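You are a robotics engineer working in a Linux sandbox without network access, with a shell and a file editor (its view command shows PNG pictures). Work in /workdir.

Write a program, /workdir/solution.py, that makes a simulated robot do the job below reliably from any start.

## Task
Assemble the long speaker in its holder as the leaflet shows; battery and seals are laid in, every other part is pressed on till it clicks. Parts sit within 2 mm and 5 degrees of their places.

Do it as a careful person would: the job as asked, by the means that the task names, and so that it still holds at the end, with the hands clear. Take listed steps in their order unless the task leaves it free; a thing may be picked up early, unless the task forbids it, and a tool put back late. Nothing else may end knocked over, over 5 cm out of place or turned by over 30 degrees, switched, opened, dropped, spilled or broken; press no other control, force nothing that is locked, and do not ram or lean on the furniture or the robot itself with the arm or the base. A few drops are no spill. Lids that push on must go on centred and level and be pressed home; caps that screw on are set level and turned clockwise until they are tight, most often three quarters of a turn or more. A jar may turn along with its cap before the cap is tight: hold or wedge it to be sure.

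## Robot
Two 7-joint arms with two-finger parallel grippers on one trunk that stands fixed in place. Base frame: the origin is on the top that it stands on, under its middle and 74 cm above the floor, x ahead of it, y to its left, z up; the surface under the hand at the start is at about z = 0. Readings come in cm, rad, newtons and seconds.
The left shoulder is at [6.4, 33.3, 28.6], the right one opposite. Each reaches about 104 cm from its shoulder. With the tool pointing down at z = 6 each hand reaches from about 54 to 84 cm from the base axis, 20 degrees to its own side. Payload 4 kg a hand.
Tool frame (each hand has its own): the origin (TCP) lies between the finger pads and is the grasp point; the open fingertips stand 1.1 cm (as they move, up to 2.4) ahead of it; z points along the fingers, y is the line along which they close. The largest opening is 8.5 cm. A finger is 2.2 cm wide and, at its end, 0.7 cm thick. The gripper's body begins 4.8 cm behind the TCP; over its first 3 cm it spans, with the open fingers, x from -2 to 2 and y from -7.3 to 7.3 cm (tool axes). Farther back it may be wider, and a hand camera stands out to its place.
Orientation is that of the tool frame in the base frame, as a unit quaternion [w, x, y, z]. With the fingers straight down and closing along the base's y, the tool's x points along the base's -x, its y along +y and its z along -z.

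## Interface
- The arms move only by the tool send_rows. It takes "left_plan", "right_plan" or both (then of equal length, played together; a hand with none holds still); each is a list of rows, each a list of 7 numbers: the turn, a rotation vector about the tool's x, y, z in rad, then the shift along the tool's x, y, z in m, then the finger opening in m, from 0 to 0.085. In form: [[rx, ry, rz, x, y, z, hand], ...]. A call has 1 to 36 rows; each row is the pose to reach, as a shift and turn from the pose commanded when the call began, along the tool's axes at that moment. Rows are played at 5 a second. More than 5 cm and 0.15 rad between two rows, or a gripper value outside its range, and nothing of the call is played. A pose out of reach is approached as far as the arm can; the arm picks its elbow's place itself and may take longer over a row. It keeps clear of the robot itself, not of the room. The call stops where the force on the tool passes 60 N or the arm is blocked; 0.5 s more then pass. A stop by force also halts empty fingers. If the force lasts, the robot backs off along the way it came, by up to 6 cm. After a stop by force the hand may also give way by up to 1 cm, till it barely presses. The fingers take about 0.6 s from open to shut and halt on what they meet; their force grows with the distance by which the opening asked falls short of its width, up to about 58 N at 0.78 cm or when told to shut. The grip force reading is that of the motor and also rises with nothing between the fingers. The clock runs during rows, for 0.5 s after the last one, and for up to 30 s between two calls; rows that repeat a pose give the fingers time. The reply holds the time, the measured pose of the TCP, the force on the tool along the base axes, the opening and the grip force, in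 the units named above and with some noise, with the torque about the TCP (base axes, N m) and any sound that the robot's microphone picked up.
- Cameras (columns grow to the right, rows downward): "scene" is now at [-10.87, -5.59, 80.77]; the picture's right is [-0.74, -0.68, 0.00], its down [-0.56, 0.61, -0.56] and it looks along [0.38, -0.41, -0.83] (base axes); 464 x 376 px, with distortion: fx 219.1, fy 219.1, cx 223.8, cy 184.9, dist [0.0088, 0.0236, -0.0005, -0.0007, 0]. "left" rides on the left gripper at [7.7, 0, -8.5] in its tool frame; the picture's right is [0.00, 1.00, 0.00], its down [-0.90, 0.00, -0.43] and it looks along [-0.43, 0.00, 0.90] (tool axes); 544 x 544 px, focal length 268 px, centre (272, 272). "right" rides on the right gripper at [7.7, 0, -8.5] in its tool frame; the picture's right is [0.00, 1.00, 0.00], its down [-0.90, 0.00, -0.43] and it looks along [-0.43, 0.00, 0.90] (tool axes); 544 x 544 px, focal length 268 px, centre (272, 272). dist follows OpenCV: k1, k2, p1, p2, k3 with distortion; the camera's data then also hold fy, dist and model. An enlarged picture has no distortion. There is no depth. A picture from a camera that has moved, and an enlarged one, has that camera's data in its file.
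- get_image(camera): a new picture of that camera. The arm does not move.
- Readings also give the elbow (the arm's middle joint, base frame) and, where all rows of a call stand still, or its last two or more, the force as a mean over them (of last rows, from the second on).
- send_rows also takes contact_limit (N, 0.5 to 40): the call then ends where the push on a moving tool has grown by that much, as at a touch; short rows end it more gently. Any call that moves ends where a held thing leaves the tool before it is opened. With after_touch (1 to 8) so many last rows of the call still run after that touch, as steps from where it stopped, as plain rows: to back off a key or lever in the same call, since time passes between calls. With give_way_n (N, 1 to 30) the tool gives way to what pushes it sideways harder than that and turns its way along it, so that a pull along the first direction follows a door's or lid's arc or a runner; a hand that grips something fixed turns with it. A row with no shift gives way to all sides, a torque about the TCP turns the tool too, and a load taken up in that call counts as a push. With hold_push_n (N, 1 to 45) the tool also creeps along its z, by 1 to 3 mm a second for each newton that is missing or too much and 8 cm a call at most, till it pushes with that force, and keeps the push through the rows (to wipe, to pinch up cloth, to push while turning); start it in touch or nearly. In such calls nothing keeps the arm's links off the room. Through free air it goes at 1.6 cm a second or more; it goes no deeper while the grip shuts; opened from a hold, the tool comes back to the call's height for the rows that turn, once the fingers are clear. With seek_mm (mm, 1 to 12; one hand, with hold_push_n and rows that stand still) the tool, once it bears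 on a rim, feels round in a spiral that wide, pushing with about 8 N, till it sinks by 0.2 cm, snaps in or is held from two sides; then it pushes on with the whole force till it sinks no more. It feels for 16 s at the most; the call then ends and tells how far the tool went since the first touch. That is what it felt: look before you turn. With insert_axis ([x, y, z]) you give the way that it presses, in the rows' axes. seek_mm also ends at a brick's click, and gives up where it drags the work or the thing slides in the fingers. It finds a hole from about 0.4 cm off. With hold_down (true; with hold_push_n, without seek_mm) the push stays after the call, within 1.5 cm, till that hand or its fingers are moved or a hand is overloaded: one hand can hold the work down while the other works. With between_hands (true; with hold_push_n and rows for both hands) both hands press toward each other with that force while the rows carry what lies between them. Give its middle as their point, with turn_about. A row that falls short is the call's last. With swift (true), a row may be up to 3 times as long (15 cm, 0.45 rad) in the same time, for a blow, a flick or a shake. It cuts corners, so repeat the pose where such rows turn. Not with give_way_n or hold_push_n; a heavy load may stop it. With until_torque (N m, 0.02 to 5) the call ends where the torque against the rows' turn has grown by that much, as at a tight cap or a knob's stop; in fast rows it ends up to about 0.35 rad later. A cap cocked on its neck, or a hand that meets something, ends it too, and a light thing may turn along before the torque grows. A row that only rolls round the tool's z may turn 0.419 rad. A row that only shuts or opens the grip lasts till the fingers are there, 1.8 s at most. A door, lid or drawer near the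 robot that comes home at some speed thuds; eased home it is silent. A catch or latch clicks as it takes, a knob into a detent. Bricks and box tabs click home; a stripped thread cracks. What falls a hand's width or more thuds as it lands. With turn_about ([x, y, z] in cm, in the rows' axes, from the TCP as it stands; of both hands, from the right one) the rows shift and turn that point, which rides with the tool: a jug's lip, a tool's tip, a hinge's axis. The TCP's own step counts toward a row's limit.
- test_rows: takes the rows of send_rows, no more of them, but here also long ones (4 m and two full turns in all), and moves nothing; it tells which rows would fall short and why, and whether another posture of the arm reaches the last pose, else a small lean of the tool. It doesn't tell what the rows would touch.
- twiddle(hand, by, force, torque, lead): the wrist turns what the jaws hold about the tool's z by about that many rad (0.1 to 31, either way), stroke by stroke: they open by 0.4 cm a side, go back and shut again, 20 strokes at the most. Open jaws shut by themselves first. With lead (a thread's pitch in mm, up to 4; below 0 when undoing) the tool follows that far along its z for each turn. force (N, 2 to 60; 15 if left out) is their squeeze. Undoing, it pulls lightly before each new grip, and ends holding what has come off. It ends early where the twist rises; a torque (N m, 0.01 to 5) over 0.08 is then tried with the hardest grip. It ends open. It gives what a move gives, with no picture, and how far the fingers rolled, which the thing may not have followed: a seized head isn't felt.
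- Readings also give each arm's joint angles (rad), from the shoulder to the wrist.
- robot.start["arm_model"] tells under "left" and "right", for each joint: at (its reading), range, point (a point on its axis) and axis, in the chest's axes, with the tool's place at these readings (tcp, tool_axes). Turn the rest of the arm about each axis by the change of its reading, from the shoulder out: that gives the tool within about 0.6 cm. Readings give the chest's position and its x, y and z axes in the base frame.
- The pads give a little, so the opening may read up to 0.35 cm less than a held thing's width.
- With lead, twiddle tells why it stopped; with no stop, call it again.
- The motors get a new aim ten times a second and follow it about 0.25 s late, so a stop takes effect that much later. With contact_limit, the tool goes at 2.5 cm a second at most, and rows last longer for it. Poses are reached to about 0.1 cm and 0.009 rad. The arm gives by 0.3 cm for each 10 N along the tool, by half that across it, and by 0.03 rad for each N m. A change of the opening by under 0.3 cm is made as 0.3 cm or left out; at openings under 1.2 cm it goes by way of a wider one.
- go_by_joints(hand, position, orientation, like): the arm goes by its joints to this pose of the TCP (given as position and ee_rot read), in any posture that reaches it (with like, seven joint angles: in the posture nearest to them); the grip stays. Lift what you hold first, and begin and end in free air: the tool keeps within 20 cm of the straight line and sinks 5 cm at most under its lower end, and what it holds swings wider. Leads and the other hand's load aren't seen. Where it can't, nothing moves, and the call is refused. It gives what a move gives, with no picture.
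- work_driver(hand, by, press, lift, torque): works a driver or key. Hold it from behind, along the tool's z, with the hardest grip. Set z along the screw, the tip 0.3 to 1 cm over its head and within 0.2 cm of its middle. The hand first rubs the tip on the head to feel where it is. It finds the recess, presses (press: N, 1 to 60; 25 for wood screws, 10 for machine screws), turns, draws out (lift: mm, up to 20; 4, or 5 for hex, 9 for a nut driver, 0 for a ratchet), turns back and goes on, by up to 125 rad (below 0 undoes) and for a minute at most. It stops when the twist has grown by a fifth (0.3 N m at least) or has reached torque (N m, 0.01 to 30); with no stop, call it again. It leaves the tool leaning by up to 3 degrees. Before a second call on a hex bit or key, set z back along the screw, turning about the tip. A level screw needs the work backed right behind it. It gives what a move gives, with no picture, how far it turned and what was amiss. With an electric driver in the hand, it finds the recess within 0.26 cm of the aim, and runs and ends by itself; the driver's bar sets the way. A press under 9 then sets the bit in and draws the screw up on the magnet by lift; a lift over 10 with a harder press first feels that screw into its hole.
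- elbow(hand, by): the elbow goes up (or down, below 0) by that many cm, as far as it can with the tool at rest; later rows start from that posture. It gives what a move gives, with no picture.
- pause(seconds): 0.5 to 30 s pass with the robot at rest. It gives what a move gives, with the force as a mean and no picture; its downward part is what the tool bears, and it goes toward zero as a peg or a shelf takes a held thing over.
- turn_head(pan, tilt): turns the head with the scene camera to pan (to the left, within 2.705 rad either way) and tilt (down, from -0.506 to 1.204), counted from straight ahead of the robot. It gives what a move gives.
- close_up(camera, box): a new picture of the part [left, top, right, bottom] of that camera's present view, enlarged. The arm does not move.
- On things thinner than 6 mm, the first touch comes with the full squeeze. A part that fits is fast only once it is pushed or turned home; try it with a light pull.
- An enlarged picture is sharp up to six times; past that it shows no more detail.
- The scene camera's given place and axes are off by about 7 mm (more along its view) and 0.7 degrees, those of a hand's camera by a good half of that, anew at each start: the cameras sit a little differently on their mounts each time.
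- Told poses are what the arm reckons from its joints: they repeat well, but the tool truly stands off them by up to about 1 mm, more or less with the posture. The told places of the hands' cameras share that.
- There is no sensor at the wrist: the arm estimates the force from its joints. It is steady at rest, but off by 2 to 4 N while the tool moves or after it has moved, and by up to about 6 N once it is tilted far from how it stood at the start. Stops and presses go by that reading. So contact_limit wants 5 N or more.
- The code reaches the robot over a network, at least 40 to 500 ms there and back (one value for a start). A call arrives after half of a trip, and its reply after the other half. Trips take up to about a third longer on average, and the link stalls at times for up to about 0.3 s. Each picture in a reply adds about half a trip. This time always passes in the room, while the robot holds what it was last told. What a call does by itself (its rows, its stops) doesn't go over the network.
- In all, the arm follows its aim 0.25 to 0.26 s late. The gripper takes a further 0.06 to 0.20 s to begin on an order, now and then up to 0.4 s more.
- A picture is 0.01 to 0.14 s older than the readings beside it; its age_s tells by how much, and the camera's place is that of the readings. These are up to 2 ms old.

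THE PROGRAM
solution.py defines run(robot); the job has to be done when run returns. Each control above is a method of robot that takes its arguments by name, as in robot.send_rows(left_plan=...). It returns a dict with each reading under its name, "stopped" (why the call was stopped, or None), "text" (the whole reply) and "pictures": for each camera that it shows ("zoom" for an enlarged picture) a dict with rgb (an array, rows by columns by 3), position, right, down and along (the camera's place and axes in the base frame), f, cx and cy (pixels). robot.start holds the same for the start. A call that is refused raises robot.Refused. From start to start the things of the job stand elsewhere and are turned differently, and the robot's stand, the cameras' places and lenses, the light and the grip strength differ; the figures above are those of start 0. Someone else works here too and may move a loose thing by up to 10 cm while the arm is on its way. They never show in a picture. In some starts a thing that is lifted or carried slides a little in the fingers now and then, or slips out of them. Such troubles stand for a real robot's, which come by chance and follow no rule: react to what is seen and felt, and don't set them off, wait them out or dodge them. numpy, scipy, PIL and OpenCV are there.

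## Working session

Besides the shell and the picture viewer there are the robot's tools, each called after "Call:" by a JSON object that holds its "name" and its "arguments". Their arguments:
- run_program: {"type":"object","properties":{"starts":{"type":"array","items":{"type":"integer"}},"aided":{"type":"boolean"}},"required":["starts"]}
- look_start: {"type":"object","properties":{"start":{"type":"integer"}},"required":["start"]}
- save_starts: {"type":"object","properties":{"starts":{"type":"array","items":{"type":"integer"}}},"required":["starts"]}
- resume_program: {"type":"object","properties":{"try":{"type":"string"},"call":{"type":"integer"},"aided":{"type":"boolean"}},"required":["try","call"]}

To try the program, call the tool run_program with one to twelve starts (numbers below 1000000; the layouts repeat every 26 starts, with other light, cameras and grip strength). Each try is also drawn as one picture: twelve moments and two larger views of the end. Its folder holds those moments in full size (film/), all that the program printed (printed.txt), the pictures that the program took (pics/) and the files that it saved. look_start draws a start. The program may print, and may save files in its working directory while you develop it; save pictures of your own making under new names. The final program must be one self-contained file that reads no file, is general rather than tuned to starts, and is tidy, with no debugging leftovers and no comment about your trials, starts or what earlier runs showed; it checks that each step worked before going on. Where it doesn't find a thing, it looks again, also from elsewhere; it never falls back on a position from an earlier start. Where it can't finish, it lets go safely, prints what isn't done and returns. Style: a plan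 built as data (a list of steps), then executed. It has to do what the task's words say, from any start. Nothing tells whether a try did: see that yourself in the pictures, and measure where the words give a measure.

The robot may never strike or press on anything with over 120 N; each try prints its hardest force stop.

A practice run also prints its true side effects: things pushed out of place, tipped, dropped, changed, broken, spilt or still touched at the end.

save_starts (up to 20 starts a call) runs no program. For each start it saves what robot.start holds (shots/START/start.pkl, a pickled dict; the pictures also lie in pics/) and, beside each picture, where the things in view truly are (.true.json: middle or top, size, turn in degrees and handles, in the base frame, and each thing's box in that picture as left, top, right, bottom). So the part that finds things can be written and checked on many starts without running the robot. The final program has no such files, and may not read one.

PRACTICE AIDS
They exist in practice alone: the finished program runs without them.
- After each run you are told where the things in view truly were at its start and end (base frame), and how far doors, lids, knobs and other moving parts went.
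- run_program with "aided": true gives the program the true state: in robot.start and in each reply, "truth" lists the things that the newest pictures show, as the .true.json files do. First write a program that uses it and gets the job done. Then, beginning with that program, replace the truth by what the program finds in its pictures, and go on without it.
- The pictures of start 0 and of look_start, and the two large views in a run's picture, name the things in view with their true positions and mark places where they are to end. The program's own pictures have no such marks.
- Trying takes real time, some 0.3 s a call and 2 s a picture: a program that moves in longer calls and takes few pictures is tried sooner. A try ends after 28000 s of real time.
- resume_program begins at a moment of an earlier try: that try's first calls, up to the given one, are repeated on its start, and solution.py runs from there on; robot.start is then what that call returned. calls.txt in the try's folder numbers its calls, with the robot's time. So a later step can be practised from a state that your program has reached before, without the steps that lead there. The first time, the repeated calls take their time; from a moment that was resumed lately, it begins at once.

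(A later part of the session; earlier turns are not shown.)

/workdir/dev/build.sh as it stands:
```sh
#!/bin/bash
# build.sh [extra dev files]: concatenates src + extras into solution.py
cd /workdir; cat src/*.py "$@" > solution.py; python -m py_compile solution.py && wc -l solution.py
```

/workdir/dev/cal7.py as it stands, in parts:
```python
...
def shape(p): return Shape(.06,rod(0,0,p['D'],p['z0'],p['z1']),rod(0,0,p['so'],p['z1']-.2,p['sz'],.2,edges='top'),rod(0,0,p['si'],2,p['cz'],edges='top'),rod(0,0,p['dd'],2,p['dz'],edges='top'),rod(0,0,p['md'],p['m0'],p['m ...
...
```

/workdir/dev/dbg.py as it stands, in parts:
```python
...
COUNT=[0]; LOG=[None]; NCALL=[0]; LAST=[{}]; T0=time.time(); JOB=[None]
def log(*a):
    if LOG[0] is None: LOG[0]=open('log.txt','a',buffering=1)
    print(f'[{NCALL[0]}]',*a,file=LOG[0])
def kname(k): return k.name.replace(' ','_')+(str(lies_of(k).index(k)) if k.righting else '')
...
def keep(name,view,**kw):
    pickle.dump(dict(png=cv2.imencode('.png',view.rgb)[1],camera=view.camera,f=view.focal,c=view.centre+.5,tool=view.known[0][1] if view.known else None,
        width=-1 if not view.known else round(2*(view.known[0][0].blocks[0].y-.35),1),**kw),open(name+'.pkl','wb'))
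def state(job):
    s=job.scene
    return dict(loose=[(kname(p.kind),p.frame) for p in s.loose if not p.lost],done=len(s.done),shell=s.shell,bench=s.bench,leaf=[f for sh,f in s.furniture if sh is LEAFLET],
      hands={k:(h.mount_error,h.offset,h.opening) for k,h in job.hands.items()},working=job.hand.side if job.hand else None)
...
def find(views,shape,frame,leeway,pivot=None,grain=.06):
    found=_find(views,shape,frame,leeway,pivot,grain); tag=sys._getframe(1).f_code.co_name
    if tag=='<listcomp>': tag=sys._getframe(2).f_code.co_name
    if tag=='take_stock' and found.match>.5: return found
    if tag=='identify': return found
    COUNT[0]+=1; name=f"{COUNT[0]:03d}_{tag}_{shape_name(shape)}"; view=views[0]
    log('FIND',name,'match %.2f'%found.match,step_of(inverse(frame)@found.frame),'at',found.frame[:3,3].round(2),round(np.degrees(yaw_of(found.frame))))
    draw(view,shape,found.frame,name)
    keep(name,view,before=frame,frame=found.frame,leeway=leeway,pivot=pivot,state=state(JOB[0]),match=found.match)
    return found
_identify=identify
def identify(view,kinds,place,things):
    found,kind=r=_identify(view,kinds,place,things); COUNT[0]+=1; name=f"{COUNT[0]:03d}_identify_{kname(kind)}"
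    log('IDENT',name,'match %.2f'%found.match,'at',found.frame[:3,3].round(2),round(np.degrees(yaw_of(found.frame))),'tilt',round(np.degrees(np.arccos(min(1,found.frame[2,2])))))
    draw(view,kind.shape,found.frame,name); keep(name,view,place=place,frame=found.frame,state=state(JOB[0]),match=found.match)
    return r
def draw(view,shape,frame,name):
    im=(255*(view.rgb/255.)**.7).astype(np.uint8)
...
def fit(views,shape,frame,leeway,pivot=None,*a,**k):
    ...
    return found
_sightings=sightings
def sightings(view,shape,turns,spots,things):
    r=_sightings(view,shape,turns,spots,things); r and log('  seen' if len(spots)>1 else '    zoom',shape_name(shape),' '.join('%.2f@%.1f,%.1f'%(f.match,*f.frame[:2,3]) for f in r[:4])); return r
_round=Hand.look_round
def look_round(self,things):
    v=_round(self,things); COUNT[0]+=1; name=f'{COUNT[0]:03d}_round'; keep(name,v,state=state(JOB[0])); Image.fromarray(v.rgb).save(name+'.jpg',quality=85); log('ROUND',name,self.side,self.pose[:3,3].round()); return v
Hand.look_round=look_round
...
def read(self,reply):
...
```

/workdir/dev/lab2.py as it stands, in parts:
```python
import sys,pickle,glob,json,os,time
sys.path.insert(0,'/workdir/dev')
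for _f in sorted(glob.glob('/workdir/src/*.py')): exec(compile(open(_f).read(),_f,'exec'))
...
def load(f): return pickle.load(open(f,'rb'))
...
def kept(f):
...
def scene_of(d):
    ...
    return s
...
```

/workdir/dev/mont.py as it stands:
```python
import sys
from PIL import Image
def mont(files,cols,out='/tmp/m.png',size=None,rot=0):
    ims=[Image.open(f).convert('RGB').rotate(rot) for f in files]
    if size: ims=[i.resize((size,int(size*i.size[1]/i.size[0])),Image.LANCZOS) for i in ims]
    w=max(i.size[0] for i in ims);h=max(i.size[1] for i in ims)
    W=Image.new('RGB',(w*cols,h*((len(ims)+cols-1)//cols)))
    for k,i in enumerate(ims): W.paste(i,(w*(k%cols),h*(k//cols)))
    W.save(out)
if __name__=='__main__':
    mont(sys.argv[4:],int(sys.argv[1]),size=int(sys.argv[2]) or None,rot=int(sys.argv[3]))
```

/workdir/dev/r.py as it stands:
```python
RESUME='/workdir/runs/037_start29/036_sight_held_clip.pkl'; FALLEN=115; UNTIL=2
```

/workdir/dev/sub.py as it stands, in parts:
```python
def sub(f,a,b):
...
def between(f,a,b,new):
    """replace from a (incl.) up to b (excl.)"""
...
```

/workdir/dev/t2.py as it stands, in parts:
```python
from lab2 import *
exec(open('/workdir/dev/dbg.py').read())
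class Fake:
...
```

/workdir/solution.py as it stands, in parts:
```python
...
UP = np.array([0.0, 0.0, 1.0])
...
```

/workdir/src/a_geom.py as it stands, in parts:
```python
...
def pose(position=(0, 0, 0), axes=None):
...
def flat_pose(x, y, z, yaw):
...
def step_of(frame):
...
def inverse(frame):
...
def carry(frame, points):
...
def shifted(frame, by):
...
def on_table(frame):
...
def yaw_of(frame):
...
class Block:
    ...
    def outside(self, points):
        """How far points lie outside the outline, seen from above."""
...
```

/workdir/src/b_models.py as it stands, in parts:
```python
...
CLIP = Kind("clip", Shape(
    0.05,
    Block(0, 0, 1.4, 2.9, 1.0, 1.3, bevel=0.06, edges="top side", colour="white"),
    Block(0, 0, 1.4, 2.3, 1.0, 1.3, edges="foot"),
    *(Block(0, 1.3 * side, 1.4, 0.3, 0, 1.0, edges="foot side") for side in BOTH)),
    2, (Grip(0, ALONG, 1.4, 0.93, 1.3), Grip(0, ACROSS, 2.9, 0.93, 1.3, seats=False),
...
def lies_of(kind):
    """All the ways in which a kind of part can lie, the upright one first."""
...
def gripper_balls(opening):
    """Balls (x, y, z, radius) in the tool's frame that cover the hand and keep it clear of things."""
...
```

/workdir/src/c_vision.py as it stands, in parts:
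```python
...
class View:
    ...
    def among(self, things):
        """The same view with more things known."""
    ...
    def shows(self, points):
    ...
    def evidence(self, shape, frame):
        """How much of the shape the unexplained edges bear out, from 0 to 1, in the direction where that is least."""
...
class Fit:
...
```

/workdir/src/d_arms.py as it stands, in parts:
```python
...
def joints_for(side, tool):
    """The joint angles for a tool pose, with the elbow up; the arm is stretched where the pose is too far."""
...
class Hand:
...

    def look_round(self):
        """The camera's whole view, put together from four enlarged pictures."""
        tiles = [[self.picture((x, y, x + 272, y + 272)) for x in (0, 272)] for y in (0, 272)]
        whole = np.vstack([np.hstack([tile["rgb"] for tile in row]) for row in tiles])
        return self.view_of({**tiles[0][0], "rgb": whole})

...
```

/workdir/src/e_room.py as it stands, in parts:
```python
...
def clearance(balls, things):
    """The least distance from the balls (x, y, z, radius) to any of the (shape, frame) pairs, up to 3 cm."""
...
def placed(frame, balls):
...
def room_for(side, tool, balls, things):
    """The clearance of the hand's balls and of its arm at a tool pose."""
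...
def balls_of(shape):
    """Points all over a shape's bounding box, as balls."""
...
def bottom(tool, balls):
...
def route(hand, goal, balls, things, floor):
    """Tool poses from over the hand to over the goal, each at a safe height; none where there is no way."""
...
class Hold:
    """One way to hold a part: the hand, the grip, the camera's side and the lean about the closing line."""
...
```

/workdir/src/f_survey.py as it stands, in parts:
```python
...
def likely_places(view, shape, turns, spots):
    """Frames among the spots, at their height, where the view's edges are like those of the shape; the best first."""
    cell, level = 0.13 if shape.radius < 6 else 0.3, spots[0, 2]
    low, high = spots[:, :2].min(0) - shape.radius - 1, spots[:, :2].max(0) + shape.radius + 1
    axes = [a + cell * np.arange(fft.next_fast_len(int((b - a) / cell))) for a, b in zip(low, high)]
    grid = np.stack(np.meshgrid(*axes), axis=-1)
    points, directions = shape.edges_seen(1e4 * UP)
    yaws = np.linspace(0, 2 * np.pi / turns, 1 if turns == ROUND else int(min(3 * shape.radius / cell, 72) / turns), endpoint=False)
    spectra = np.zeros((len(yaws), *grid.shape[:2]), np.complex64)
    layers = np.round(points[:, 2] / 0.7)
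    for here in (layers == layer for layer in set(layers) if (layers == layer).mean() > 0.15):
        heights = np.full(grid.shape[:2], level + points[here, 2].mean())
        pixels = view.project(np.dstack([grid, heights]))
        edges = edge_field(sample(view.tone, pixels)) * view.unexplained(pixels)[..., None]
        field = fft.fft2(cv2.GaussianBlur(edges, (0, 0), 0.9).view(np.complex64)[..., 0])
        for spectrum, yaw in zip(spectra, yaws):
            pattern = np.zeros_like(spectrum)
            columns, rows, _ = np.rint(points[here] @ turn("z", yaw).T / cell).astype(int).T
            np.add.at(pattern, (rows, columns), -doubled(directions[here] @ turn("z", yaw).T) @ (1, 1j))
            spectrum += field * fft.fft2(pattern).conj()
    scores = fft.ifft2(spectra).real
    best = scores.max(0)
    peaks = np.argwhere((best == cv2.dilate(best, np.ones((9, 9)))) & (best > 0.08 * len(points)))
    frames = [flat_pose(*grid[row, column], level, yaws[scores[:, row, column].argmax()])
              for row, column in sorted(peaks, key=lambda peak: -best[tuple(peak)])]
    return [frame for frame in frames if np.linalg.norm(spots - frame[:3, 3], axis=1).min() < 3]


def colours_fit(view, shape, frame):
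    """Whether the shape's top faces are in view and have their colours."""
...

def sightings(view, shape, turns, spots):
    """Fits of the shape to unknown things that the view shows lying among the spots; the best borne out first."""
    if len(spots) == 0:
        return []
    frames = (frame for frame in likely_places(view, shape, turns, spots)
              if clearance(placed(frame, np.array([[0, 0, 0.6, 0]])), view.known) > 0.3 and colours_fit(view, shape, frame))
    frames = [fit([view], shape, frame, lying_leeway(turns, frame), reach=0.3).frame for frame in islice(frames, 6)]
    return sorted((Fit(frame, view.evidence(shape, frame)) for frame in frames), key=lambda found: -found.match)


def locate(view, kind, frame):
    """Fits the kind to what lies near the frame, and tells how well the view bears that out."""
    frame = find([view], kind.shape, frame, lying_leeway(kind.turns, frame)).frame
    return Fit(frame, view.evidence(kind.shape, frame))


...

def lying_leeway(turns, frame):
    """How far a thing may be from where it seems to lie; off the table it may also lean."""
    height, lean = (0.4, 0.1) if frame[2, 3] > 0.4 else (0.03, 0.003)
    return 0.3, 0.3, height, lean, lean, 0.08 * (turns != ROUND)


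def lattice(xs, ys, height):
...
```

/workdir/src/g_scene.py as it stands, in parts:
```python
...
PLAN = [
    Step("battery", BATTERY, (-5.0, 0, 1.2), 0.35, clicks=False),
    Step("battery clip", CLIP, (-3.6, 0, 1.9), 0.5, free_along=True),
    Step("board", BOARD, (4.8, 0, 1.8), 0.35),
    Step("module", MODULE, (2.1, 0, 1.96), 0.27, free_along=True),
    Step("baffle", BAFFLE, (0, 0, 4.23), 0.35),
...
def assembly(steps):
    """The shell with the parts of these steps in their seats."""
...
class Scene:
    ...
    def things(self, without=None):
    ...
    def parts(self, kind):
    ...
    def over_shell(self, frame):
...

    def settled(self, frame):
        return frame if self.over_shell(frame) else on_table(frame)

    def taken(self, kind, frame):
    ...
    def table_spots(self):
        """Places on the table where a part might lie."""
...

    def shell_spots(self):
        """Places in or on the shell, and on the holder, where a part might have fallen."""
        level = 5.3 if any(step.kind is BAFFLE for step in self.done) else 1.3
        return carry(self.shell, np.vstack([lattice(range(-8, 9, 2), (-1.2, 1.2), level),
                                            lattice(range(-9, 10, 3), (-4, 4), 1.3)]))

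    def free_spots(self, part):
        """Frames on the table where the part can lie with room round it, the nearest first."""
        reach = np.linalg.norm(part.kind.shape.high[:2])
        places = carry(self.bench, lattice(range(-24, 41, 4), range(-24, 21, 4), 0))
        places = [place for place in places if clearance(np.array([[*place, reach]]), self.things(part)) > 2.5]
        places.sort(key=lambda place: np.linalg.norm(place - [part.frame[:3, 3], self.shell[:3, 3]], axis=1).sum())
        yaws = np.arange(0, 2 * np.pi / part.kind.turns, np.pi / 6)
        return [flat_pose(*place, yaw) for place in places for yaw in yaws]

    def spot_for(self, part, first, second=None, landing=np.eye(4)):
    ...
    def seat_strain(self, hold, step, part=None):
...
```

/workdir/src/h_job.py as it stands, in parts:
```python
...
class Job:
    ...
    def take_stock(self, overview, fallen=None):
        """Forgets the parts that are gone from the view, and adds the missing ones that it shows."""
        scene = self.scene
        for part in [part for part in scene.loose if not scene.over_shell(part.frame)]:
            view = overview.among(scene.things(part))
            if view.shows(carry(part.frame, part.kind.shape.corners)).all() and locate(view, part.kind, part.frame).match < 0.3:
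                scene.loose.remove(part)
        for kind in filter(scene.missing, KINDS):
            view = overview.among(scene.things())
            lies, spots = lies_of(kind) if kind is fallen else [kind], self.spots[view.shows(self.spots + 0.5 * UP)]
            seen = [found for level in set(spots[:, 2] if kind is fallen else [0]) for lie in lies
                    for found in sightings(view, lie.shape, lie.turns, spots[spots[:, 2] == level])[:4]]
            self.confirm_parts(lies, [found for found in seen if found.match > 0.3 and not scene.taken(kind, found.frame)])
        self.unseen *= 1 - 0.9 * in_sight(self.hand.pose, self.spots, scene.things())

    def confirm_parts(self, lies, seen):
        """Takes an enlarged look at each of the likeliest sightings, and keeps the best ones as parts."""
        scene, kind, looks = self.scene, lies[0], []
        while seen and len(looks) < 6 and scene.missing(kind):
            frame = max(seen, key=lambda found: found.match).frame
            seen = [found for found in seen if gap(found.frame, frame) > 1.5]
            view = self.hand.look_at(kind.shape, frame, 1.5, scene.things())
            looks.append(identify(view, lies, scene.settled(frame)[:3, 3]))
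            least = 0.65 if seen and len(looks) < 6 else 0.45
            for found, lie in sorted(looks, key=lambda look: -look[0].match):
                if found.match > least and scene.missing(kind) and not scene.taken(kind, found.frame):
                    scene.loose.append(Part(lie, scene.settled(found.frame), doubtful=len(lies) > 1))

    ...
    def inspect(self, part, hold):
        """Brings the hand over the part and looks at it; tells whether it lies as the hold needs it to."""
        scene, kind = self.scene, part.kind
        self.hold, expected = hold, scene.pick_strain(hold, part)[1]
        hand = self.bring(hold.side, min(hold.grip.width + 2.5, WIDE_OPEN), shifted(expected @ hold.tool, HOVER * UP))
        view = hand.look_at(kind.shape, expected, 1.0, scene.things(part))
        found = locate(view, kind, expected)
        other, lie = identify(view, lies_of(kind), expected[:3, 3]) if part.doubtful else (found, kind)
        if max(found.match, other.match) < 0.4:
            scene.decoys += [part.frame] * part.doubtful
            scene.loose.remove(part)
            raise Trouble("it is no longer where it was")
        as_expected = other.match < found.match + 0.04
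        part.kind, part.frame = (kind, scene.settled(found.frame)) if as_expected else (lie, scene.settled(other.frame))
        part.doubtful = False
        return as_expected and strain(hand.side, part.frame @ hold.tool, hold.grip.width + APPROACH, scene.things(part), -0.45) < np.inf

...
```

View /tmp/m.png

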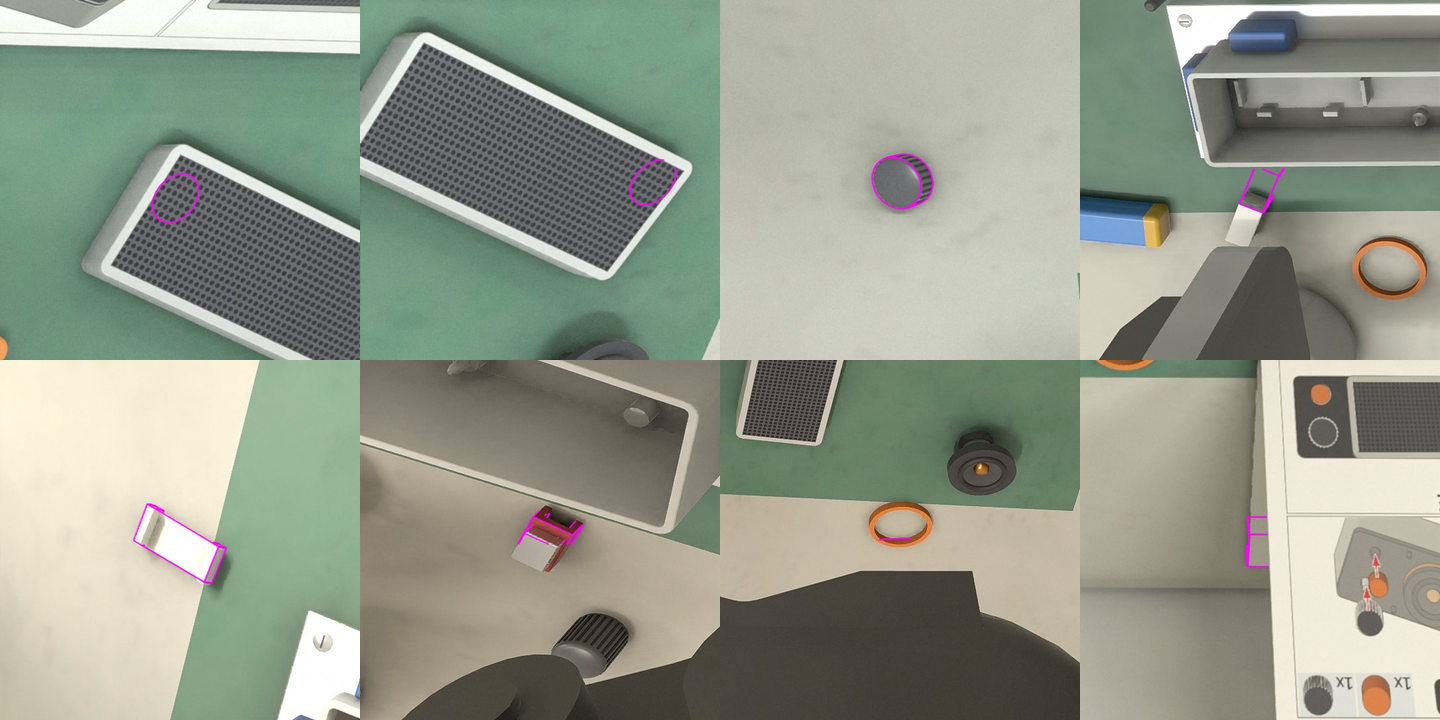

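```bash
cd /workdir && cat > /tmp/e.py <<'E'
import sys; sys.path.insert(0,'/workdir/dev')
from sub import *
sub('src/f_survey.py',"axis=1).min() < 3]","axis=1).min() < 2.2]")
between('src/f_survey.py','def sightings(','def locate(','''def sightings(view, shape, turns, spots):
    """Fits of the shape to unknown things that the view shows lying among the spots; the best borne out first."""
    summit, frames = np.array([[0, 0, shape.high[2], 0]]), []
    for level in set(spots[:, 2]):
        likely = (frame for frame in likely_places(view, shape, turns, spots[spots[:, 2] == level])
                  if clearance(placed(frame, summit), view.known) > 0.25 and colours_fit(view, shape, frame))
        frames += [fit([view], shape, frame, lying_leeway(turns, frame), reach=0.3).frame
                   for frame in islice(likely, 3 if level else 6)]
    return sorted((Fit(frame, view.evidence(shape, frame)) for frame in frames), key=lambda found: -found.match)


''')
between('src/f_survey.py','def identify(','def lying_leeway(','''def identify(view, kinds, spots):
    """The best fit of any of the kinds to what lies near the spots, and that kind."""
    fits = [(locate(view, kind, seen.frame @ flat_pose(0, 0, 0, yaw)), kind)
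            for kind in kinds for seen in sightings(view, kind.shape, kind.turns, spots)[:1]
            for yaw in ((0, np.pi) if kind.turns == 1 else (0,))]
    return max(fits, key=lambda pair: pair[0].match, default=(Fit(pose(spots[0]), 0.0), kinds[0]))


''')
between('src/g_scene.py','    def shell_spots(','    def free_spots(','''    def shell_spots(self):
        """Places on the holder and the shell where a part might have fallen, each as high as what is there."""
        spots = lattice(np.arange(-11, 11.1, 1.375), (-4.3, -2.1, 0, 2.1, 4.3), 0.8)
        for block in assembly(self.done).blocks:
            if block.length * block.width > 9:
                spots[:, 2] = np.maximum(spots[:, 2], block.top * (block.outside(spots) < 0))
        return carry(on_table(self.shell), spots)

    def spots_at(self, frame):
        """The frame's place at each of the heights at which a part might lie there."""
        near = self.shell_spots()
        near = near[np.linalg.norm(near[:, :2] - frame[:2, 3], axis=1) < 1.8]
        return np.array([(*frame[:2, 3], level) for level in set(near[:, 2]) | ({0} if len(near) < 4 else set())])

''')
sub('src/h_job.py','''            seen = [found for level in set(spots[:, 2] if kind is fallen else [0]) for lie in lies
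                    for found in sightings(view, lie.shape, lie.turns, spots[spots[:, 2] == level])[:4]]
''','''            spots = spots if kind is fallen else spots[spots[:, 2] == 0]
            seen = [found for lie in lies for found in sightings(view, lie.shape, lie.turns, spots)[:4]]
''')
sub('src/h_job.py',"identify(view, lies, scene.settled(frame)[:3, 3])","identify(view, lies, scene.spots_at(frame))")
sub('src/h_job.py',"doubtful=len(lies) > 1))","doubtful=len(lies) > 1 or found.match < 0.6))")
sub('src/h_job.py',"identify(view, lies_of(kind), expected[:3, 3]) if","identify(view, lies_of(kind), scene.spots_at(expected)) if")
sub('src/h_job.py',"if max(found.match, other.match) < 0.4:","if max(found.match, other.match) < 0.45:")
sub('src/g_scene.py','''    def settled(self, frame):
        return frame if self.over_shell(frame) else on_table(frame)
''','''    def settled(self, frame):
        return frame if self.over_shell(frame) or frame[2, 3] > 0.4 else on_table(frame)
''')
s=open('/workdir/dev/dbg.py').read()
s=s.replace("def identify(view,kinds,place,things):\n    found,kind=r=_identify(view,kinds,place,things)","def identify(view,kinds,place):\n    found,kind=r=_identify(view,kinds,place)")
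s=s.replace("def sightings(view,shape,turns,spots,things):\n    r=_sightings(view,shape,turns,spots,things); r and log('  seen' if len(spots)>1","def sightings(view,shape,turns,spots):\n    r=_sightings(view,shape,turns,spots); r and r[0].match>.25 and log('  seen' if len(spots)>5")
s=s.replace("'%.2f@%.1f,%.1f'%(f.match,*f.frame[:2,3])","'%.2f@%.1f,%.1f,%.1f'%(f.match,*f.frame[:3,3])")
s=s.replace("def look_round(self,things):\n    v=_round(self,things)","def look_round(self):\n    v=_round(self)")
s=s.replace("""    if tag=='take_stock' and found.match>.5: return found
    if tag=='identify': return found
""","""    if tag=='locate': return found
""")
s=s.replace("_identify=identify","""_locate=locate
def locate(view,kind,frame):
    found=_locate(view,kind,frame); tag=sys._getframe(1).f_code.co_name
    if tag=='inspect' or tag=='take_stock' and found.match<.5:
        COUNT[0]+=1; name=f"{COUNT[0]:03d}_{tag}_{kname(kind)}"
        log('LOCATE',name,'match %.2f'%found.match,step_of(inverse(frame)@found.frame),'at',found.frame[:3,3].round(2),round(np.degrees(yaw_of(found.frame))))
        draw(view,kind.shape,found.frame,name); keep(name,view,before=frame,frame=found.frame,state=state(JOB[0]),match=found.match)
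    return found
_identify=identify""")
open('/workdir/dev/dbg.py','w').write(s)
E
python /tmp/e.py && cat > dev/t16.py <<'E'
exec(open('/workdir/dev/lab2.py').read())
# tumbled clip in overview pictures
for f,at in (('035_start27/075',None),('041_start29/001',(18.1,-25.8)),('041_start29/007',(18.1,-25.8)),('037_start32/031',(19.6,-9.5)),('037_start32/033',(19.6,-9.5)),('037_start32/035',(19.6,-9.5))):
    v=kept(f'/workdir/runs/{f}_round.pkl'); sc=scene_of(v.d['state']); sc.loose=[p for p in sc.loose if p.kind.name!='clip']
    v=v.among(sc.things())
    print(f,at)
    spots=np.vstack([sc.table_spots(),sc.shell_spots()])
    for k in lies_of(CLIP):
        t=time.time(); r=sightings(v,k.shape,k.turns,spots[v.shows(spots+.5*UP)])
        print('  ',k.shape.high.round(1),' '.join('%.2f@%.1f,%.1f,%.1f/%d'%(x.match,*x.frame[:3,3],np.degrees(yaw_of(x.frame))) for x in r[:4]),'%.1fs'%(time.time()-t))
E
python dev/t16.py
```

```text
035_start27/075 None
   [0.7 1.4 1.3] 0.42@18.9,-27.4,0.0/81 0.32@33.0,-29.0,0.9/0 0.22@32.2,-30.5,0.7/0 0.21@-6.3,-28.2,0.0/12 1.7s
   [0.6 1.4 1.4] 0.33@19.0,-27.4,-0.0/82 0.29@25.8,-31.5,1.1/134 0.27@30.9,-29.7,0.8/17 0.27@28.8,-37.6,2.7/92 1.6s
   [0.7 1.4 1.3] 0.63@18.9,-27.7,0.0/80 0.23@32.4,-28.8,0.8/97 0.21@25.4,-30.0,0.9/89 0.20@-6.1,-28.3,0.0/1 1.0s
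   [0.6 0.7 2.9] 0.46@32.5,-32.2,0.7/0 0.38@32.5,-32.0,1.4/0 0.36@27.7,-38.5,2.8/-4 0.29@27.3,-39.6,1.1/-8 1.5s
041_start29/001 (18.1, -25.8)
   [0.7 1.4 1.3] 0.57@18.1,-26.0,0.0/46 0.47@25.8,-30.2,1.1/90 0.47@25.7,-30.3,0.7/90 0.40@32.7,-30.3,0.8/90 1.9s
   [0.6 1.4 1.4] 0.65@18.2,-26.0,0.0/47 0.42@25.7,-30.2,1.4/90 0.35@21.8,-75.5,0.0/-91 0.35@32.6,-31.4,0.8/-110 2.0s
   [0.7 1.4 1.3] 0.52@17.9,-26.2,0.0/46 0.44@33.1,-50.1,1.0/69 0.34@29.2,-47.3,1.5/91 0.32@32.7,-30.3,0.8/89 1.7s
   [0.6 0.7 2.9] 0.48@26.7,-30.1,1.3/-11 0.47@30.3,-30.2,0.8/89 0.39@18.6,-25.7,-0.0/45 0.31@26.8,-13.2,-0.0/89 2.2s
041_start29/007 (18.1, -25.8)
   [0.7 1.4 1.3] 0.42@14.2,-66.3,0.0/62 0.36@26.1,-50.2,1.4/157 0.32@32.5,-50.8,0.7/81 0.31@54.8,-65.1,0.0/0 1.8s
   [0.6 1.4 1.4] 0.62@18.0,-26.0,-0.0/46 0.41@30.8,-49.9,0.7/-6 0.34@28.5,-51.7,0.7/88 0.34@21.3,-76.1,-0.0/-90 1.8s
   [0.7 1.4 1.3] 0.36@29.1,-39.7,1.1/90 0.29@14.0,-66.7,0.0/59 0.26@32.5,-50.8,0.7/82 0.26@55.5,-65.3,0.0/173 1.8s
   [0.6 0.7 2.9] 0.51@27.7,-50.7,1.0/-92 0.41@30.1,-50.7,1.1/-88 0.31@30.8,-41.7,1.2/1 0.31@25.4,-34.8,1.1/-178 2.1s
037_start32/031 (19.6, -9.5)
   [0.7 1.4 1.3] 0.69@19.6,-9.6,1.1/108 0.48@19.9,-9.2,2.6/98 0.46@22.5,-6.5,1.0/-1 0.43@19.2,-9.5,3.0/2 2.0s
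   [0.6 1.4 1.4] 0.79@19.4,-9.7,1.0/-71 0.54@19.0,-9.5,2.9/179 0.33@18.8,-11.6,1.2/-178 0.32@-16.1,-4.2,0.0/0 2.3s
   [0.7 1.4 1.3] 0.68@19.7,-9.6,1.3/108 0.42@19.3,-11.6,1.4/86 0.39@9.4,-2.8,0.0/-1 0.31@22.7,-0.9,0.9/90 1.7s
   [0.6 0.7 2.9] 0.61@20.2,-9.4,1.3/-74 0.45@22.2,-2.0,0.9/57 0.39@22.8,-2.7,0.8/22 0.29@18.9,-11.6,1.1/177 2.0s
037_start32/033 (19.6, -9.5)
   [0.7 1.4 1.3] 0.74@19.5,-9.7,1.0/107 0.41@19.1,-9.5,3.0/0 0.40@9.1,-0.7,-0.0/88 0.31@15.6,0.9,0.8/76 2.0s
   [0.6 1.4 1.4] 0.76@19.4,-9.7,1.0/-71 0.34@10.3,-2.2,0.0/0 0.33@-16.1,-4.2,0.0/0 0.26@22.6,-6.6,0.8/-1 2.5s
   [0.7 1.4 1.3] 0.71@19.4,-9.7,0.8/107 0.43@19.1,-9.2,3.1/5 0.40@19.8,-11.4,1.2/19 0.33@9.4,-3.0,-0.0/0 1.7s
   [0.6 0.7 2.9] 0.65@20.2,-9.4,1.2/-75 0.49@22.2,-2.0,0.8/55 0.46@23.0,-2.8,0.7/27 0.35@7.7,-20.9,-0.0/-56 2.3s
037_start32/035 (19.6, -9.5)
   [0.7 1.4 1.3] 0.69@19.6,-9.7,0.9/108 0.56@19.8,-9.1,2.6/96 0.45@19.0,-9.4,2.8/0 0.36@16.3,17.3,-0.0/5 1.6s
   [0.6 1.4 1.4] 0.74@20.0,-9.4,2.5/-71 0.73@19.5,-9.7,0.9/-71 0.46@18.7,-9.5,1.1/-176 0.41@20.6,-0.3,1.1/7 1.8s
   [0.7 1.4 1.3] 0.60@19.6,-9.7,1.0/109 0.48@19.5,-9.2,1.9/105 0.36@9.5,-2.5,0.0/0 0.31@15.3,17.2,-0.0/171 1.6s
   [0.6 0.7 2.9] 0.65@20.3,-9.4,1.4/-74 0.57@22.7,-15.5,0.7/0 0.49@22.8,-2.9,1.2/2 0.44@22.7,-2.7,0.7/12 1.6s
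```

```bash
cd /workdir && dev/build.sh dev/dbg.py dev/r.py && cat > dev/lg.sh <<'E'
#!/bin/bash
# lg.sh run [from] [to]: the log without plain moves
grep -v "^\[[0-9]*\]    [lr] \(swing_to\|follow swing\|follow glide\|follow wipe\|lift_elbow\).*j3 [-0-9.]*  $" /workdir/runs/$1*/log.txt | awk -v a=${2:-0} -v b=${3:-99999} -F'[][]' '$2>=a && $2<=b' | sed 's/stopped in row [0-9]* ([a-z]* hand): //; s/  */ /g' | cut -c1-${W:-160}
E
chmod +x dev/lg.sh
```

```text
1933 solution.py
```

Call:
{"name": "resume_program", "arguments": {"try": "037_start29", "call": 115}}

```text
start 29: the program ran to its end; ended at 568 s after 118 calls; force stops 0; side effects: none; picture: runs/042_start29/film.png
truly, at the start (base frame, cm): battery pack middle [20.8, -22.1, 0.8], turned -117.0 degrees; orange seal middle [51.8, -70.1, 0.2], turned 52.0 degrees; orange seal middle [16.3, -77.5, 0.2], turned 178.0 degrees; white battery clip middle [14.4, -32.5, 0.7], turned 101.0 degrees; circuit board middle [38.2, -17.7, 2.2], turned -147.0 degrees; red wireless module middle [29.8, -22.8, 0.5], turned 22.0 degrees; black baffle middle [39.3, -38.2, 0.9], turned -94.0 degrees; bar driver middle [26.4, -74.4, 1.3], turned -21.0 degrees; bar driver middle [13.8, -42.1, 1.3], turned 47.0 degrees; silver bass disc middle [10.7, -64.7, 0.8], turned 7.0 degrees; ribbed volume knob middle [43.9, -53.2, 0.8], turned -127.0 degrees; orange power button middle [28.0, -63.0, 0.6], turned -2.0 degrees; long grille middle [34.9, -65.2, 0.8], turned -82.0 degrees; header card middle [36.5, -8.8, 7.4], turned -180.0 degrees; short divider middle [43.6, 0.8, 2.1], turned -180.0 degrees; leaflet middle [62.9, 17.0, 13.3], turned -90.0 degrees
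truly, at the end (base frame, cm): battery pack middle [29.0, -35.0, 2.0], turned 90.0 degrees; orange seal middle [51.8, -70.1, 0.2], turned 52.0 degrees; orange seal middle [16.3, -77.5, 0.2], turned 178.0 degrees; white battery clip middle [29.0, -36.4, 2.6], turned 90.0 degrees; circuit board middle [38.2, -17.7, 2.2], turned -147.0 degrees; black baffle middle [39.3, -38.2, 0.9], turned -94.0 degrees; bar driver middle [26.4, -74.4, 1.3], turned -21.0 degrees; bar driver middle [13.8, -42.1, 1.3], turned 47.0 degrees; silver bass disc middle [10.7, -64.7, 0.8], turned 7.0 degrees; ribbed volume knob middle [43.9, -53.2, 0.8], turned -127.0 degrees; orange power button middle [28.0, -63.0, 0.6], turned -2.0 degrees; long grille middle [34.9, -65.2, 0.8], turned -82.0 degrees; long grey shell middle [29.0, -40.0, 2.8], turned -90.0 degrees; header card middle [36.5, -8.8, 7.4], turned -180.0 degrees; leaflet middle [60.9, -41.5, 13.3], turned -90.0 degrees; long divider middle [36.5, -5.6, 2.1], turned -180.0 degrees
battery clip: resumed after a fall
battery clip: the left hand did not arrive: stopped in row 11 (left hand): the arm was blocked (hand on something outside); the commanded pose is now the measured one
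enough
real 374 calls 233
```

```bash
cd /workdir && dev/lg.sh 042
```

```text
[115] l __init__ __init__ [13.1 59.01 38.56] F [2. 0. 0.] w 2.39 g 0.0 t 241.6 j3 0.05 the held thing left the tool
[115] r __init__ __init__ [ 26.53 -26.15 11.06] F [-2. -0. 1.] w 0.84 g 0.1 t 241.6 j3 -0.01 the held thing left the tool
[115] PERFORM battery clip real 2
[115] INSTALL battery clip
[115] TROUBLE resumed after a fall
[115] RECOVER 
[116] r set_opening free_hand [ 26.51 -26.23 11.03] F [-2. 0. 1.] w 1.16 g 0.1 t 242.9 j3 -0.01 
[117] r follow free_hand [ 26.51 -26.24 15.56] F [-0. -2. -0.] w 1.16 g 0.0 t 245.3 j3 -0.01 
[124] ROUND 001_round right [ 33. -33. 38.]
[124] seen clip 0.46@18.1,-26.0,0.0 0.38@28.4,-39.4,2.8 0.31@25.6,-30.2,1.3 0.30@26.2,-12.6,-0.0
[124] seen clip1 0.56@18.1,-26.1,0.0 0.35@31.5,-30.3,0.8 0.34@31.4,-30.3,1.2 0.33@32.4,-31.8,1.3
[124] seen clip2 0.56@18.0,-26.2,0.0 0.33@19.0,-26.9,0.0 0.29@29.1,-40.7,1.4 0.26@25.6,-29.9,0.6
[124] seen clip3 0.47@18.8,-26.2,-0.0 0.33@32.4,-32.2,1.2 0.26@54.2,-11.0,-0.0 0.23@28.6,-48.9,1.1
[125] zoom clip 0.31@18.1,-26.0,0.0 0.13@16.9,-26.2,-0.0
[125] zoom clip1 0.49@18.2,-26.0,0.0 0.21@18.2,-27.1,0.0 0.13@19.1,-25.1,-0.0 0.13@19.7,-26.4,-0.0
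[125] zoom clip2 0.31@18.0,-26.2,0.0 0.13@16.8,-25.9,0.0 0.04@15.9,-26.3,-0.0
[125] IDENT 002_identify_clip1 match 0.49 at [ 18.17 -25.98 0. ] 46 tilt 0
[126] IDENT 003_identify_clip match 0.19 at [ 29.3 -39.31 0.22] 91 tilt 2
[127] zoom clip1 0.26@32.8,-31.1,0.6 0.26@32.8,-31.1,0.9 0.21@32.4,-31.8,1.1 0.13@33.0,-31.3,0.0
[127] IDENT 004_identify_clip match 0.33 at [ 32.49 -29.12 1.07] 92 tilt 4
[128] zoom clip 0.29@33.4,-33.7,1.5 0.21@32.5,-30.1,0.9 0.20@32.8,-30.2,0.9 0.18@33.4,-33.7,0.7
[128] IDENT 005_identify_clip1 match 0.27 at [ 32.66 -30.16 0.88] 89 tilt 6
[129] IDENT 006_identify_clip match 0.14 at [ 25.07 -30.96 0.94] 0 tilt 9
[129] INSTALL battery clip
[129] INSPECT clip1 [ 18.2 -26. 0. ] left lean -5 flip True grip 2 w 2.9
[140] LOCATE 007_inspect_clip1 match 0.53 [ 0.127 0.055 0.016 0. -0. 0. ] at [ 18.22 -25.85 0.02] 46
[140] zoom clip1 0.53@18.2,-25.9,0.0 0.19@18.5,-27.2,0.0 0.14@18.9,-25.2,0.0 0.13@19.9,-26.4,-0.0
[140] zoom clip2 0.34@18.3,-25.7,0.0 0.28@17.7,-26.4,0.0 0.08@16.2,-26.2,-0.0
[140] zoom clip3 0.25@18.2,-25.0,0.0 0.13@19.4,-26.7,-0.0 0.12@19.1,-24.1,-0.0 0.12@20.0,-24.9,-0.0
[140] IDENT 008_identify_clip1 match 0.53 at [ 18.22 -25.85 0.03] 46 tilt 0
[141] l follow take [ 18.76 -25.27 4.35] F [ 1. -0. 2.] w 3.6 g 0.0 t 316.4 j3 0.01 
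[142] l follow take [ 18.77 -25.36 2.59] F [-0. 1. 2.] w 3.6 g 0.1 t 318.2 j3 0.01 
[143] l set_opening take [ 18.77 -25.37 2.6 ] F [-0. 0. 2.] w 2.88 g 21.0 t 319.4 j3 0.01 
[144] FIT sight_held match 0.46 [-0.022 -0.045 0.027 0.001 0.001 0.002]
[144] FIND 009_sight_held_clip1 match 0.50 [ 0.017 -0.045 0.113 -0. 0.059 -0.001] at [ 18.26 -25.87 0.11] 46
[145] l follow take [ 18.72 -25.31 4.1 ] F [ 0. -0. -0.] w 2.88 g 20.8 t 321.0 j3 0.01 
[145] LAY_DOWN [ 12.3 -24.1 0.6] tilt 73
[152] l follow lay_down [ 14.57 -24.18 2.93] F [-2. 0. 3.] w 2.88 g 21.0 t 343.8 j3 -0.26 
[153] l follow lay_down [ 14.59 -24.2 2.01] F [-1. -1. 4.] w 2.88 g 20.6 t 346.5 j3 -0.27 TOUCH
[154] l set_opening lay_down [ 14.59 -24.2 2. ] F [-1. -1. 3.] w 3.92 g 0.0 t 347.9 j3 -0.27 
[155] l follow lay_down [ 14.55 -24.2 6.58] F [-1. -0. 1.] w 3.92 g 0.1 t 349.6 j3 -0.28 
[163] ROUND 010_round left [ 26. -17. 20.]
[163] seen clip 0.73@13.4,-24.2,-0.0 0.52@33.3,-29.4,0.0 0.45@33.3,-29.3,0.7 0.35@25.5,-29.2,0.8
[163] seen clip1 0.47@13.8,-24.2,-0.0 0.32@13.0,-23.4,-0.0 0.28@29.3,-37.1,2.6 0.28@14.8,-24.2,-0.0
[163] seen clip2 0.41@12.9,-23.7,0.0 0.34@32.8,-28.7,1.1 0.25@33.0,-31.2,0.9 0.25@29.2,-40.3,1.3
[163] seen clip3 0.41@32.6,-32.4,0.9 0.40@32.8,-33.5,1.0 0.37@32.7,-32.0,1.2 0.36@32.5,-33.4,1.1
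[164] zoom clip 0.69@13.4,-24.2,0.0 0.12@12.0,-24.2,0.0 0.10@13.9,-26.3,0.0
[164] zoom clip1 0.35@13.8,-24.2,-0.0 0.26@13.0,-23.4,0.0 0.22@14.8,-24.1,-0.0 0.21@13.9,-23.4,-0.0
[164] zoom clip3 0.26@13.3,-23.5,-0.0 0.19@14.6,-23.3,0.0 0.16@14.6,-24.5,-0.0 0.12@12.7,-25.6,0.0
[164] IDENT 011_identify_clip match 0.70 at [ 13.42 -24.24 0. ] 0 tilt 0
[164] INSPECT clip [ 13.4 -24.2 0. ] left lean -15 flip False grip 0 w 1.4
[168] LOCATE 012_inspect_clip match 0.58 [-0.025 -0.108 -0.001 0.001 0.001 -0.002] at [ 13.39 -24.35 -0. ] 0
[168] zoom clip 0.58@13.4,-24.4,-0.0 0.07@15.5,-23.9,0.0 0.03@12.0,-23.8,-0.0 0.02@13.4,-22.1,0.0
[168] zoom clip1 0.27@13.7,-24.2,-0.0 0.04@12.1,-23.7,-0.0 0.04@14.7,-24.2,-0.0
[168] zoom clip2 0.39@13.4,-24.3,-0.0 0.18@12.9,-23.5,0.0 0.05@15.6,-24.0,0.0
[168] IDENT 013_identify_clip match 0.71 at [ 13.39 -24.3 0.04] 0 tilt 0
[168] INSPECT clip [ 13.4 -24.3 0. ] left lean -15 flip False grip 0 w 1.4
[170] LOCATE 014_inspect_clip match 0.58 [-0.016 -0.05 -0.007 0.001 0. 0. ] at [ 13.37 -24.35 -0.01] 0
[171] l follow take [ 13.42 -24.32 4.45] F [-0. -1. 1.] w 2.09 g 0.1 t 397.4 j3 0.13 
[172] l follow take [ 13.35 -24.28 3.56] F [1. 1. 1.] w 2.09 g 0.0 t 398.8 j3 0.12 
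[173] l set_opening take [ 13.36 -24.28 3.55] F [1. 1. 0.] w 1.4 g 19.6 t 400.1 j3 0.12 
[174] FIT sight_held match 0.69 [-0.042 -0.025 0.013 0.009 0.001 0.011]
[174] FIND 015_sight_held_clip match 0.72 [-0.043 0.001 0.029 0.018 0.001 0.01 ] at [ 13.33 -24.34 0.03] 0
[175] l follow take [ 13.27 -24.29 5.09] F [-0. 0. 0.] w 1.4 g 19.2 t 401.5 j3 0.13 
[182] l follow glide [ 28.54 -30.28 7.62] F [-0. 3. 3.] w 1.4 g 19.9 t 445.3 j3 -0.38 the arm was blocked (hand on something outside)
[182] TROUBLE the left hand did not arrive: the arm was blocked (hand on something outside); the commanded pose is now the measured one
[182] RECOVER 
[183] l follow free_hand [ 28.68 -30.24 12.2 ] F [0. 0. 0.] w 1.4 g 19.8 t 447.9 j3 -0.38 
[183] LAY_DOWN [ 17. -36.1 0. ] tilt 0
[188] l follow lay_down [ 17.18 -36.04 4.46] F [ 0. -0. 1.] w 1.4 g 19.6 t 462.1 j3 -0.05 
[189] l follow lay_down [ 17.17 -36.1 3.6 ] F [ 0. -0. 2.] w 1.4 g 20.0 t 464.8 j3 -0.05 TOUCH
[190] l set_opening lay_down [ 17.17 -36.1 3.59] F [ 0. -1. 1.] w 2.39 g 0.1 t 466.0 j3 -0.05 
[191] l follow lay_down [ 17.2 -36.06 8.2 ] F [ 2. -0. -1.] w 2.39 g 0.0 t 467.6 j3 -0.05 
[198] ROUND 016_round left [ 26. -17. 20.]
[198] INSTALL battery clip
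[198] INSPECT clip [ 17. -36.2 0. ] left lean -15 flip False grip 0 w 1.4
[203] LOCATE 017_inspect_clip match 0.74 [ 0.007 0.13 0.034 -0.003 0.001 -0.022] at [ 17.16 -36.1 0.03] -61
[204] l follow take [ 17.19 -36.07 4.51] F [-0. 0. 1.] w 2.09 g 0.0 t 505.9 j3 0.00 
[205] l follow take [ 17.21 -36.08 3.6 ] F [-0. -0. 2.] w 2.09 g 0.1 t 507.3 j3 0.00 
[206] l set_opening take [ 17.23 -36.08 3.61] F [-0. -1. 2.] w 1.4 g 19.6 t 508.5 j3 -0.00 
[207] FIT sight_held match 0.69 [ 0.053 -0.075 0.041 -0.008 -0.001 -0.008]
[207] FIND 018_sight_held_clip match 0.70 [ 0.061 -0.074 0.046 -0.013 -0.001 -0.002] at [ 17.13 -36.19 0.05] -61
[208] l follow take [ 17.23 -36.17 5.09] F [ 0. -0. 1.] w 1.4 g 19.4 t 510.3 j3 -0.00 
[213] FIT sight_held match 0.70 [ 0.044 0.029 0.035 0.023 0.003 -0.001]
[213] FIND 019_sight_held_clip match 0.67 [0.048 0.037 0.042 0.023 0.002 0.002] at [ 28.98 -36.49 5.82] 90
[214] FIND 020_sight_shell_shell match 0.77 [-0.098 0.209 0.018 0.001 -0. -0.001] at [ 29.24 -40.01 0.02] -90
[214] LOWER [ 29.07 -36.4 5.49]
[215] l follow lower [ 29.02 -36.41 9.43] F [1. 0. 1.] w 1.4 g 19.0 t 536.4 j3 -0.21 
[216] l follow lower [ 29.1 -36.38 7.66] F [1. 1. 2.] w 1.4 g 19.2 t 537.7 j3 -0.21 
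[217] l follow lower [ 29.1 -36.42 5.7 ] F [0. 0. 3.] w 1.4 g 19.9 t 542.0 j3 -0.21 TOUCH
[218] l press press [ 29.1 -36.43 5.69] F [-1. 2. 7.] w 1.4 g 19.8 t 543.0 j3 -0.20 
[219] l press press [ 29.08 -36.42 5.68] F [-1. 2. 12.] w 1.4 g 20.0 t 544.0 j3 -0.20 
[220] l press press [ 29.09 -36.42 5.67] F [-1. 3. 15.] w 1.4 g 19.3 t 545.1 j3 -0.20 
[221] l press press [ 29.07 -36.36 5.76] F [0. 1. 1.] w 1.4 g 19.1 t 546.1 j3 -0.20 
[222] l set_opening let_go [ 29.08 -36.36 5.79] F [0. 1. 1.] w 1.92 g 0.0 t 547.3 j3 -0.20 
[223] l follow let_go [ 29.07 -36.36 9.89] F [ 1. -0. 1.] w 1.92 g 0.1 t 549.7 j3 -0.21 
[227] l follow press_home [ 29.25 -36.94 6.98] F [ 1. -0. 2.] w 0.0 g 32.9 t 559.6 j3 -0.02 
[228] l follow press_home [ 29.29 -37.01 5.94] F [-0. 2. 7.] w 0.0 g 33.1 t 562.2 j3 -0.02 
[229] l press press [ 29.28 -37.02 5.93] F [-0. 3. 10.] w 0.0 g 32.8 t 563.2 j3 -0.02 
[230] l press press [ 29.28 -37. 5.81] F [-1. 5. 16.] w 0.0 g 33.1 t 564.2 j3 -0.02 snap 
[231] l press press [ 29.26 -36.95 5.84] F [0. 1. 5.] w 0.0 g 32.9 t 565.3 j3 -0.02 
[232] l follow press_home [ 29.22 -36.85 6.53] F [ 1. -0. 1.] w 0.0 g 33.8 t 566.3 j3 -0.02 
[233] l follow press_home [ 29.2 -36.82 9.92] F [-0. 1. 0.] w 0.0 g 32.9 t 567.7 j3 -0.02 
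```

```bash
cd /workdir && grep "^\[1\(7[5-9]\|8[0-3]\)\]" runs/042*/log.txt | cut -c1-120; python dev/mont.py 3 540 0 runs/042*/00[279]*.jpg
```

```text
[175]    l follow take [ 13.27 -24.29   5.09] F [-0.  0.  0.] w 1.4 g 19.2 t 401.5 j3 0.13  
[176]    l follow glide [ 28.05 -24.03   6.1 ] F [-1. -0.  1.] w 1.4 g 18.9 t 427.8 j3 0.01  
[177]    l follow glide [ 27.96 -23.97   6.08] F [ 1. -0.  1.] w 1.4 g 19.6 t 431.0 j3 -0.33  
[178]    l follow glide [ 27.98 -24.05   6.04] F [-1. -1.  1.] w 1.4 g 19.9 t 434.2 j3 -0.42  
[179]    l follow glide [ 28.01 -24.05   6.13] F [-1.  0. -0.] w 1.4 g 19.7 t 437.4 j3 -0.53  
[180]    l lift_elbow lift_elbow [ 27.99 -24.03   6.03] F [-0. -1.  2.] w 1.4 g 19.1 t 438.9 j3 -0.23  
[181]    l follow glide [ 28.23 -27.55   7.57] F [-0.  1.  0.] w 1.4 g 19.8 t 442.6 j3 -0.39  
[182]    l follow glide [ 28.54 -30.28   7.62] F [-0.  3.  3.] w 1.4 g 19.9 t 445.3 j3 -0.38  stopped in row 11 (left ha
[182] TROUBLE the left hand did not arrive: stopped in row 11 (left hand): the arm was blocked (hand on something outsid
[182] RECOVER 
[183]    l follow free_hand [ 28.68 -30.24  12.2 ] F [0. 0. 0.] w 1.4 g 19.8 t 447.9 j3 -0.38  
[183] LAY_DOWN [ 17.  -36.1   0. ] tilt 0
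```

View /tmp/m.png

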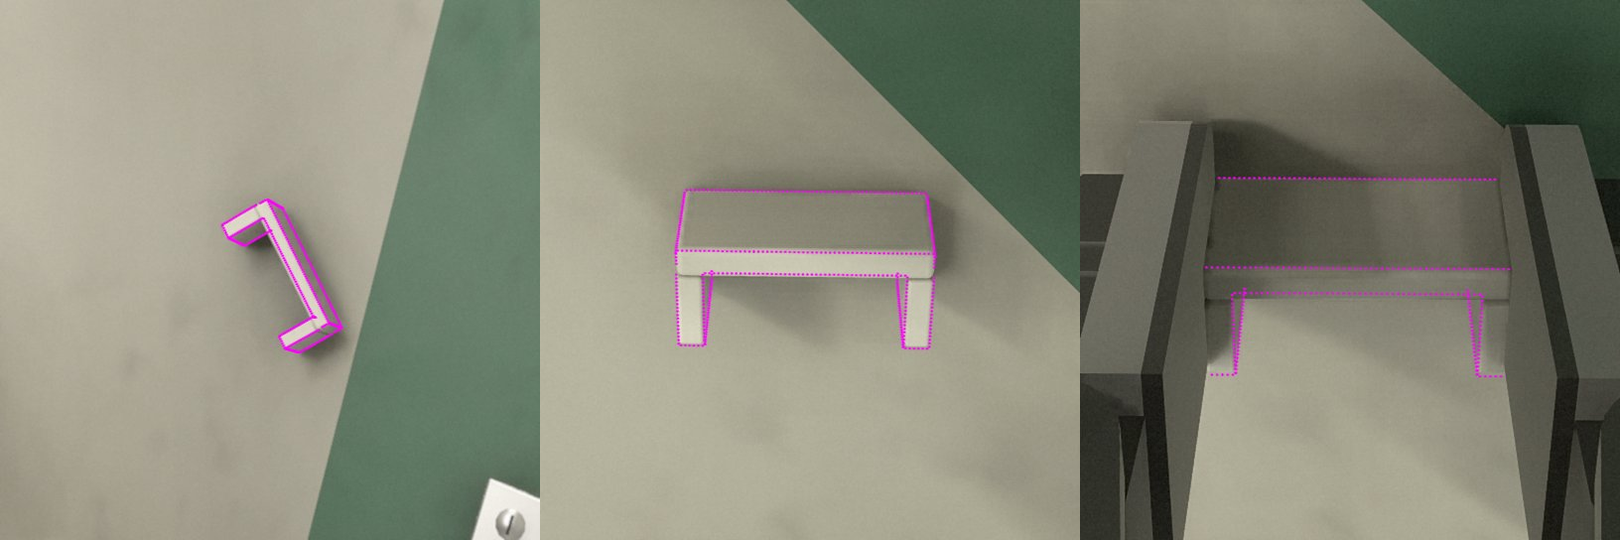

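```bash
cd /workdir && cat > dev/t20.py <<'E'
exec(open('/workdir/dev/lab2.py').read())
d=load(glob.glob('runs/042*/015*.pkl')[0]); sc=scene_of(d['state']); part=sc.parts(CLIP)[0]; part.frame=d['frame']
class H: 
    side='left'
    def winding(s): return 0
h=H(); held=inverse(d['tool'])@d['frame']; h.pose=shifted(d['tool'],1.5*UP)
step=PLAN[1]; hold=Hold('left',CLIP.grips[0],False,np.radians(-15))
c,seat=sc.seat_strain(hold,step,part); print(c, joints_for('left',h.pose),joints_for('left',seat@hold.tool))
goal=shifted(seat,3.9*UP)@inverse(held)
balls=np.vstack([gripper_balls(1.4),placed(held,balls_of(CLIP.shape))]); things=sc.things(part)
t=time.time(); way=route(h,goal,balls,things,2.5); print(time.time()-t)
for w in way: print(w[:3,3].round(1),round(np.degrees(yaw_of(w))),'%.1f %.1f'%(bottom(w,balls),room_for('left',w,balls,things)),joints_for('left',w).round(2))
E
python dev/t20.py; sed -n '/^18[0-3]/p;/^6[3-8] /p' runs/042*/calls.txt | cut -c1-200
```

```text
6.140091208622333 [-1.421  0.771  0.     1.659 -0.096  0.457 -2.913] [-1.358  1.271  0.     0.481  0.263  1.342  1.728]
34.23258924484253
63 141.6 s close_up
64 143.1 s send_rows
65 144.7 s send_rows
66 148.9 s send_rows
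67 150.0 s send_rows
68 152.2 s send_rows
180 438.9 s elbow
181 442.6 s send_rows
182 445.3 s send_rows
183 447.9 s send_rows
```

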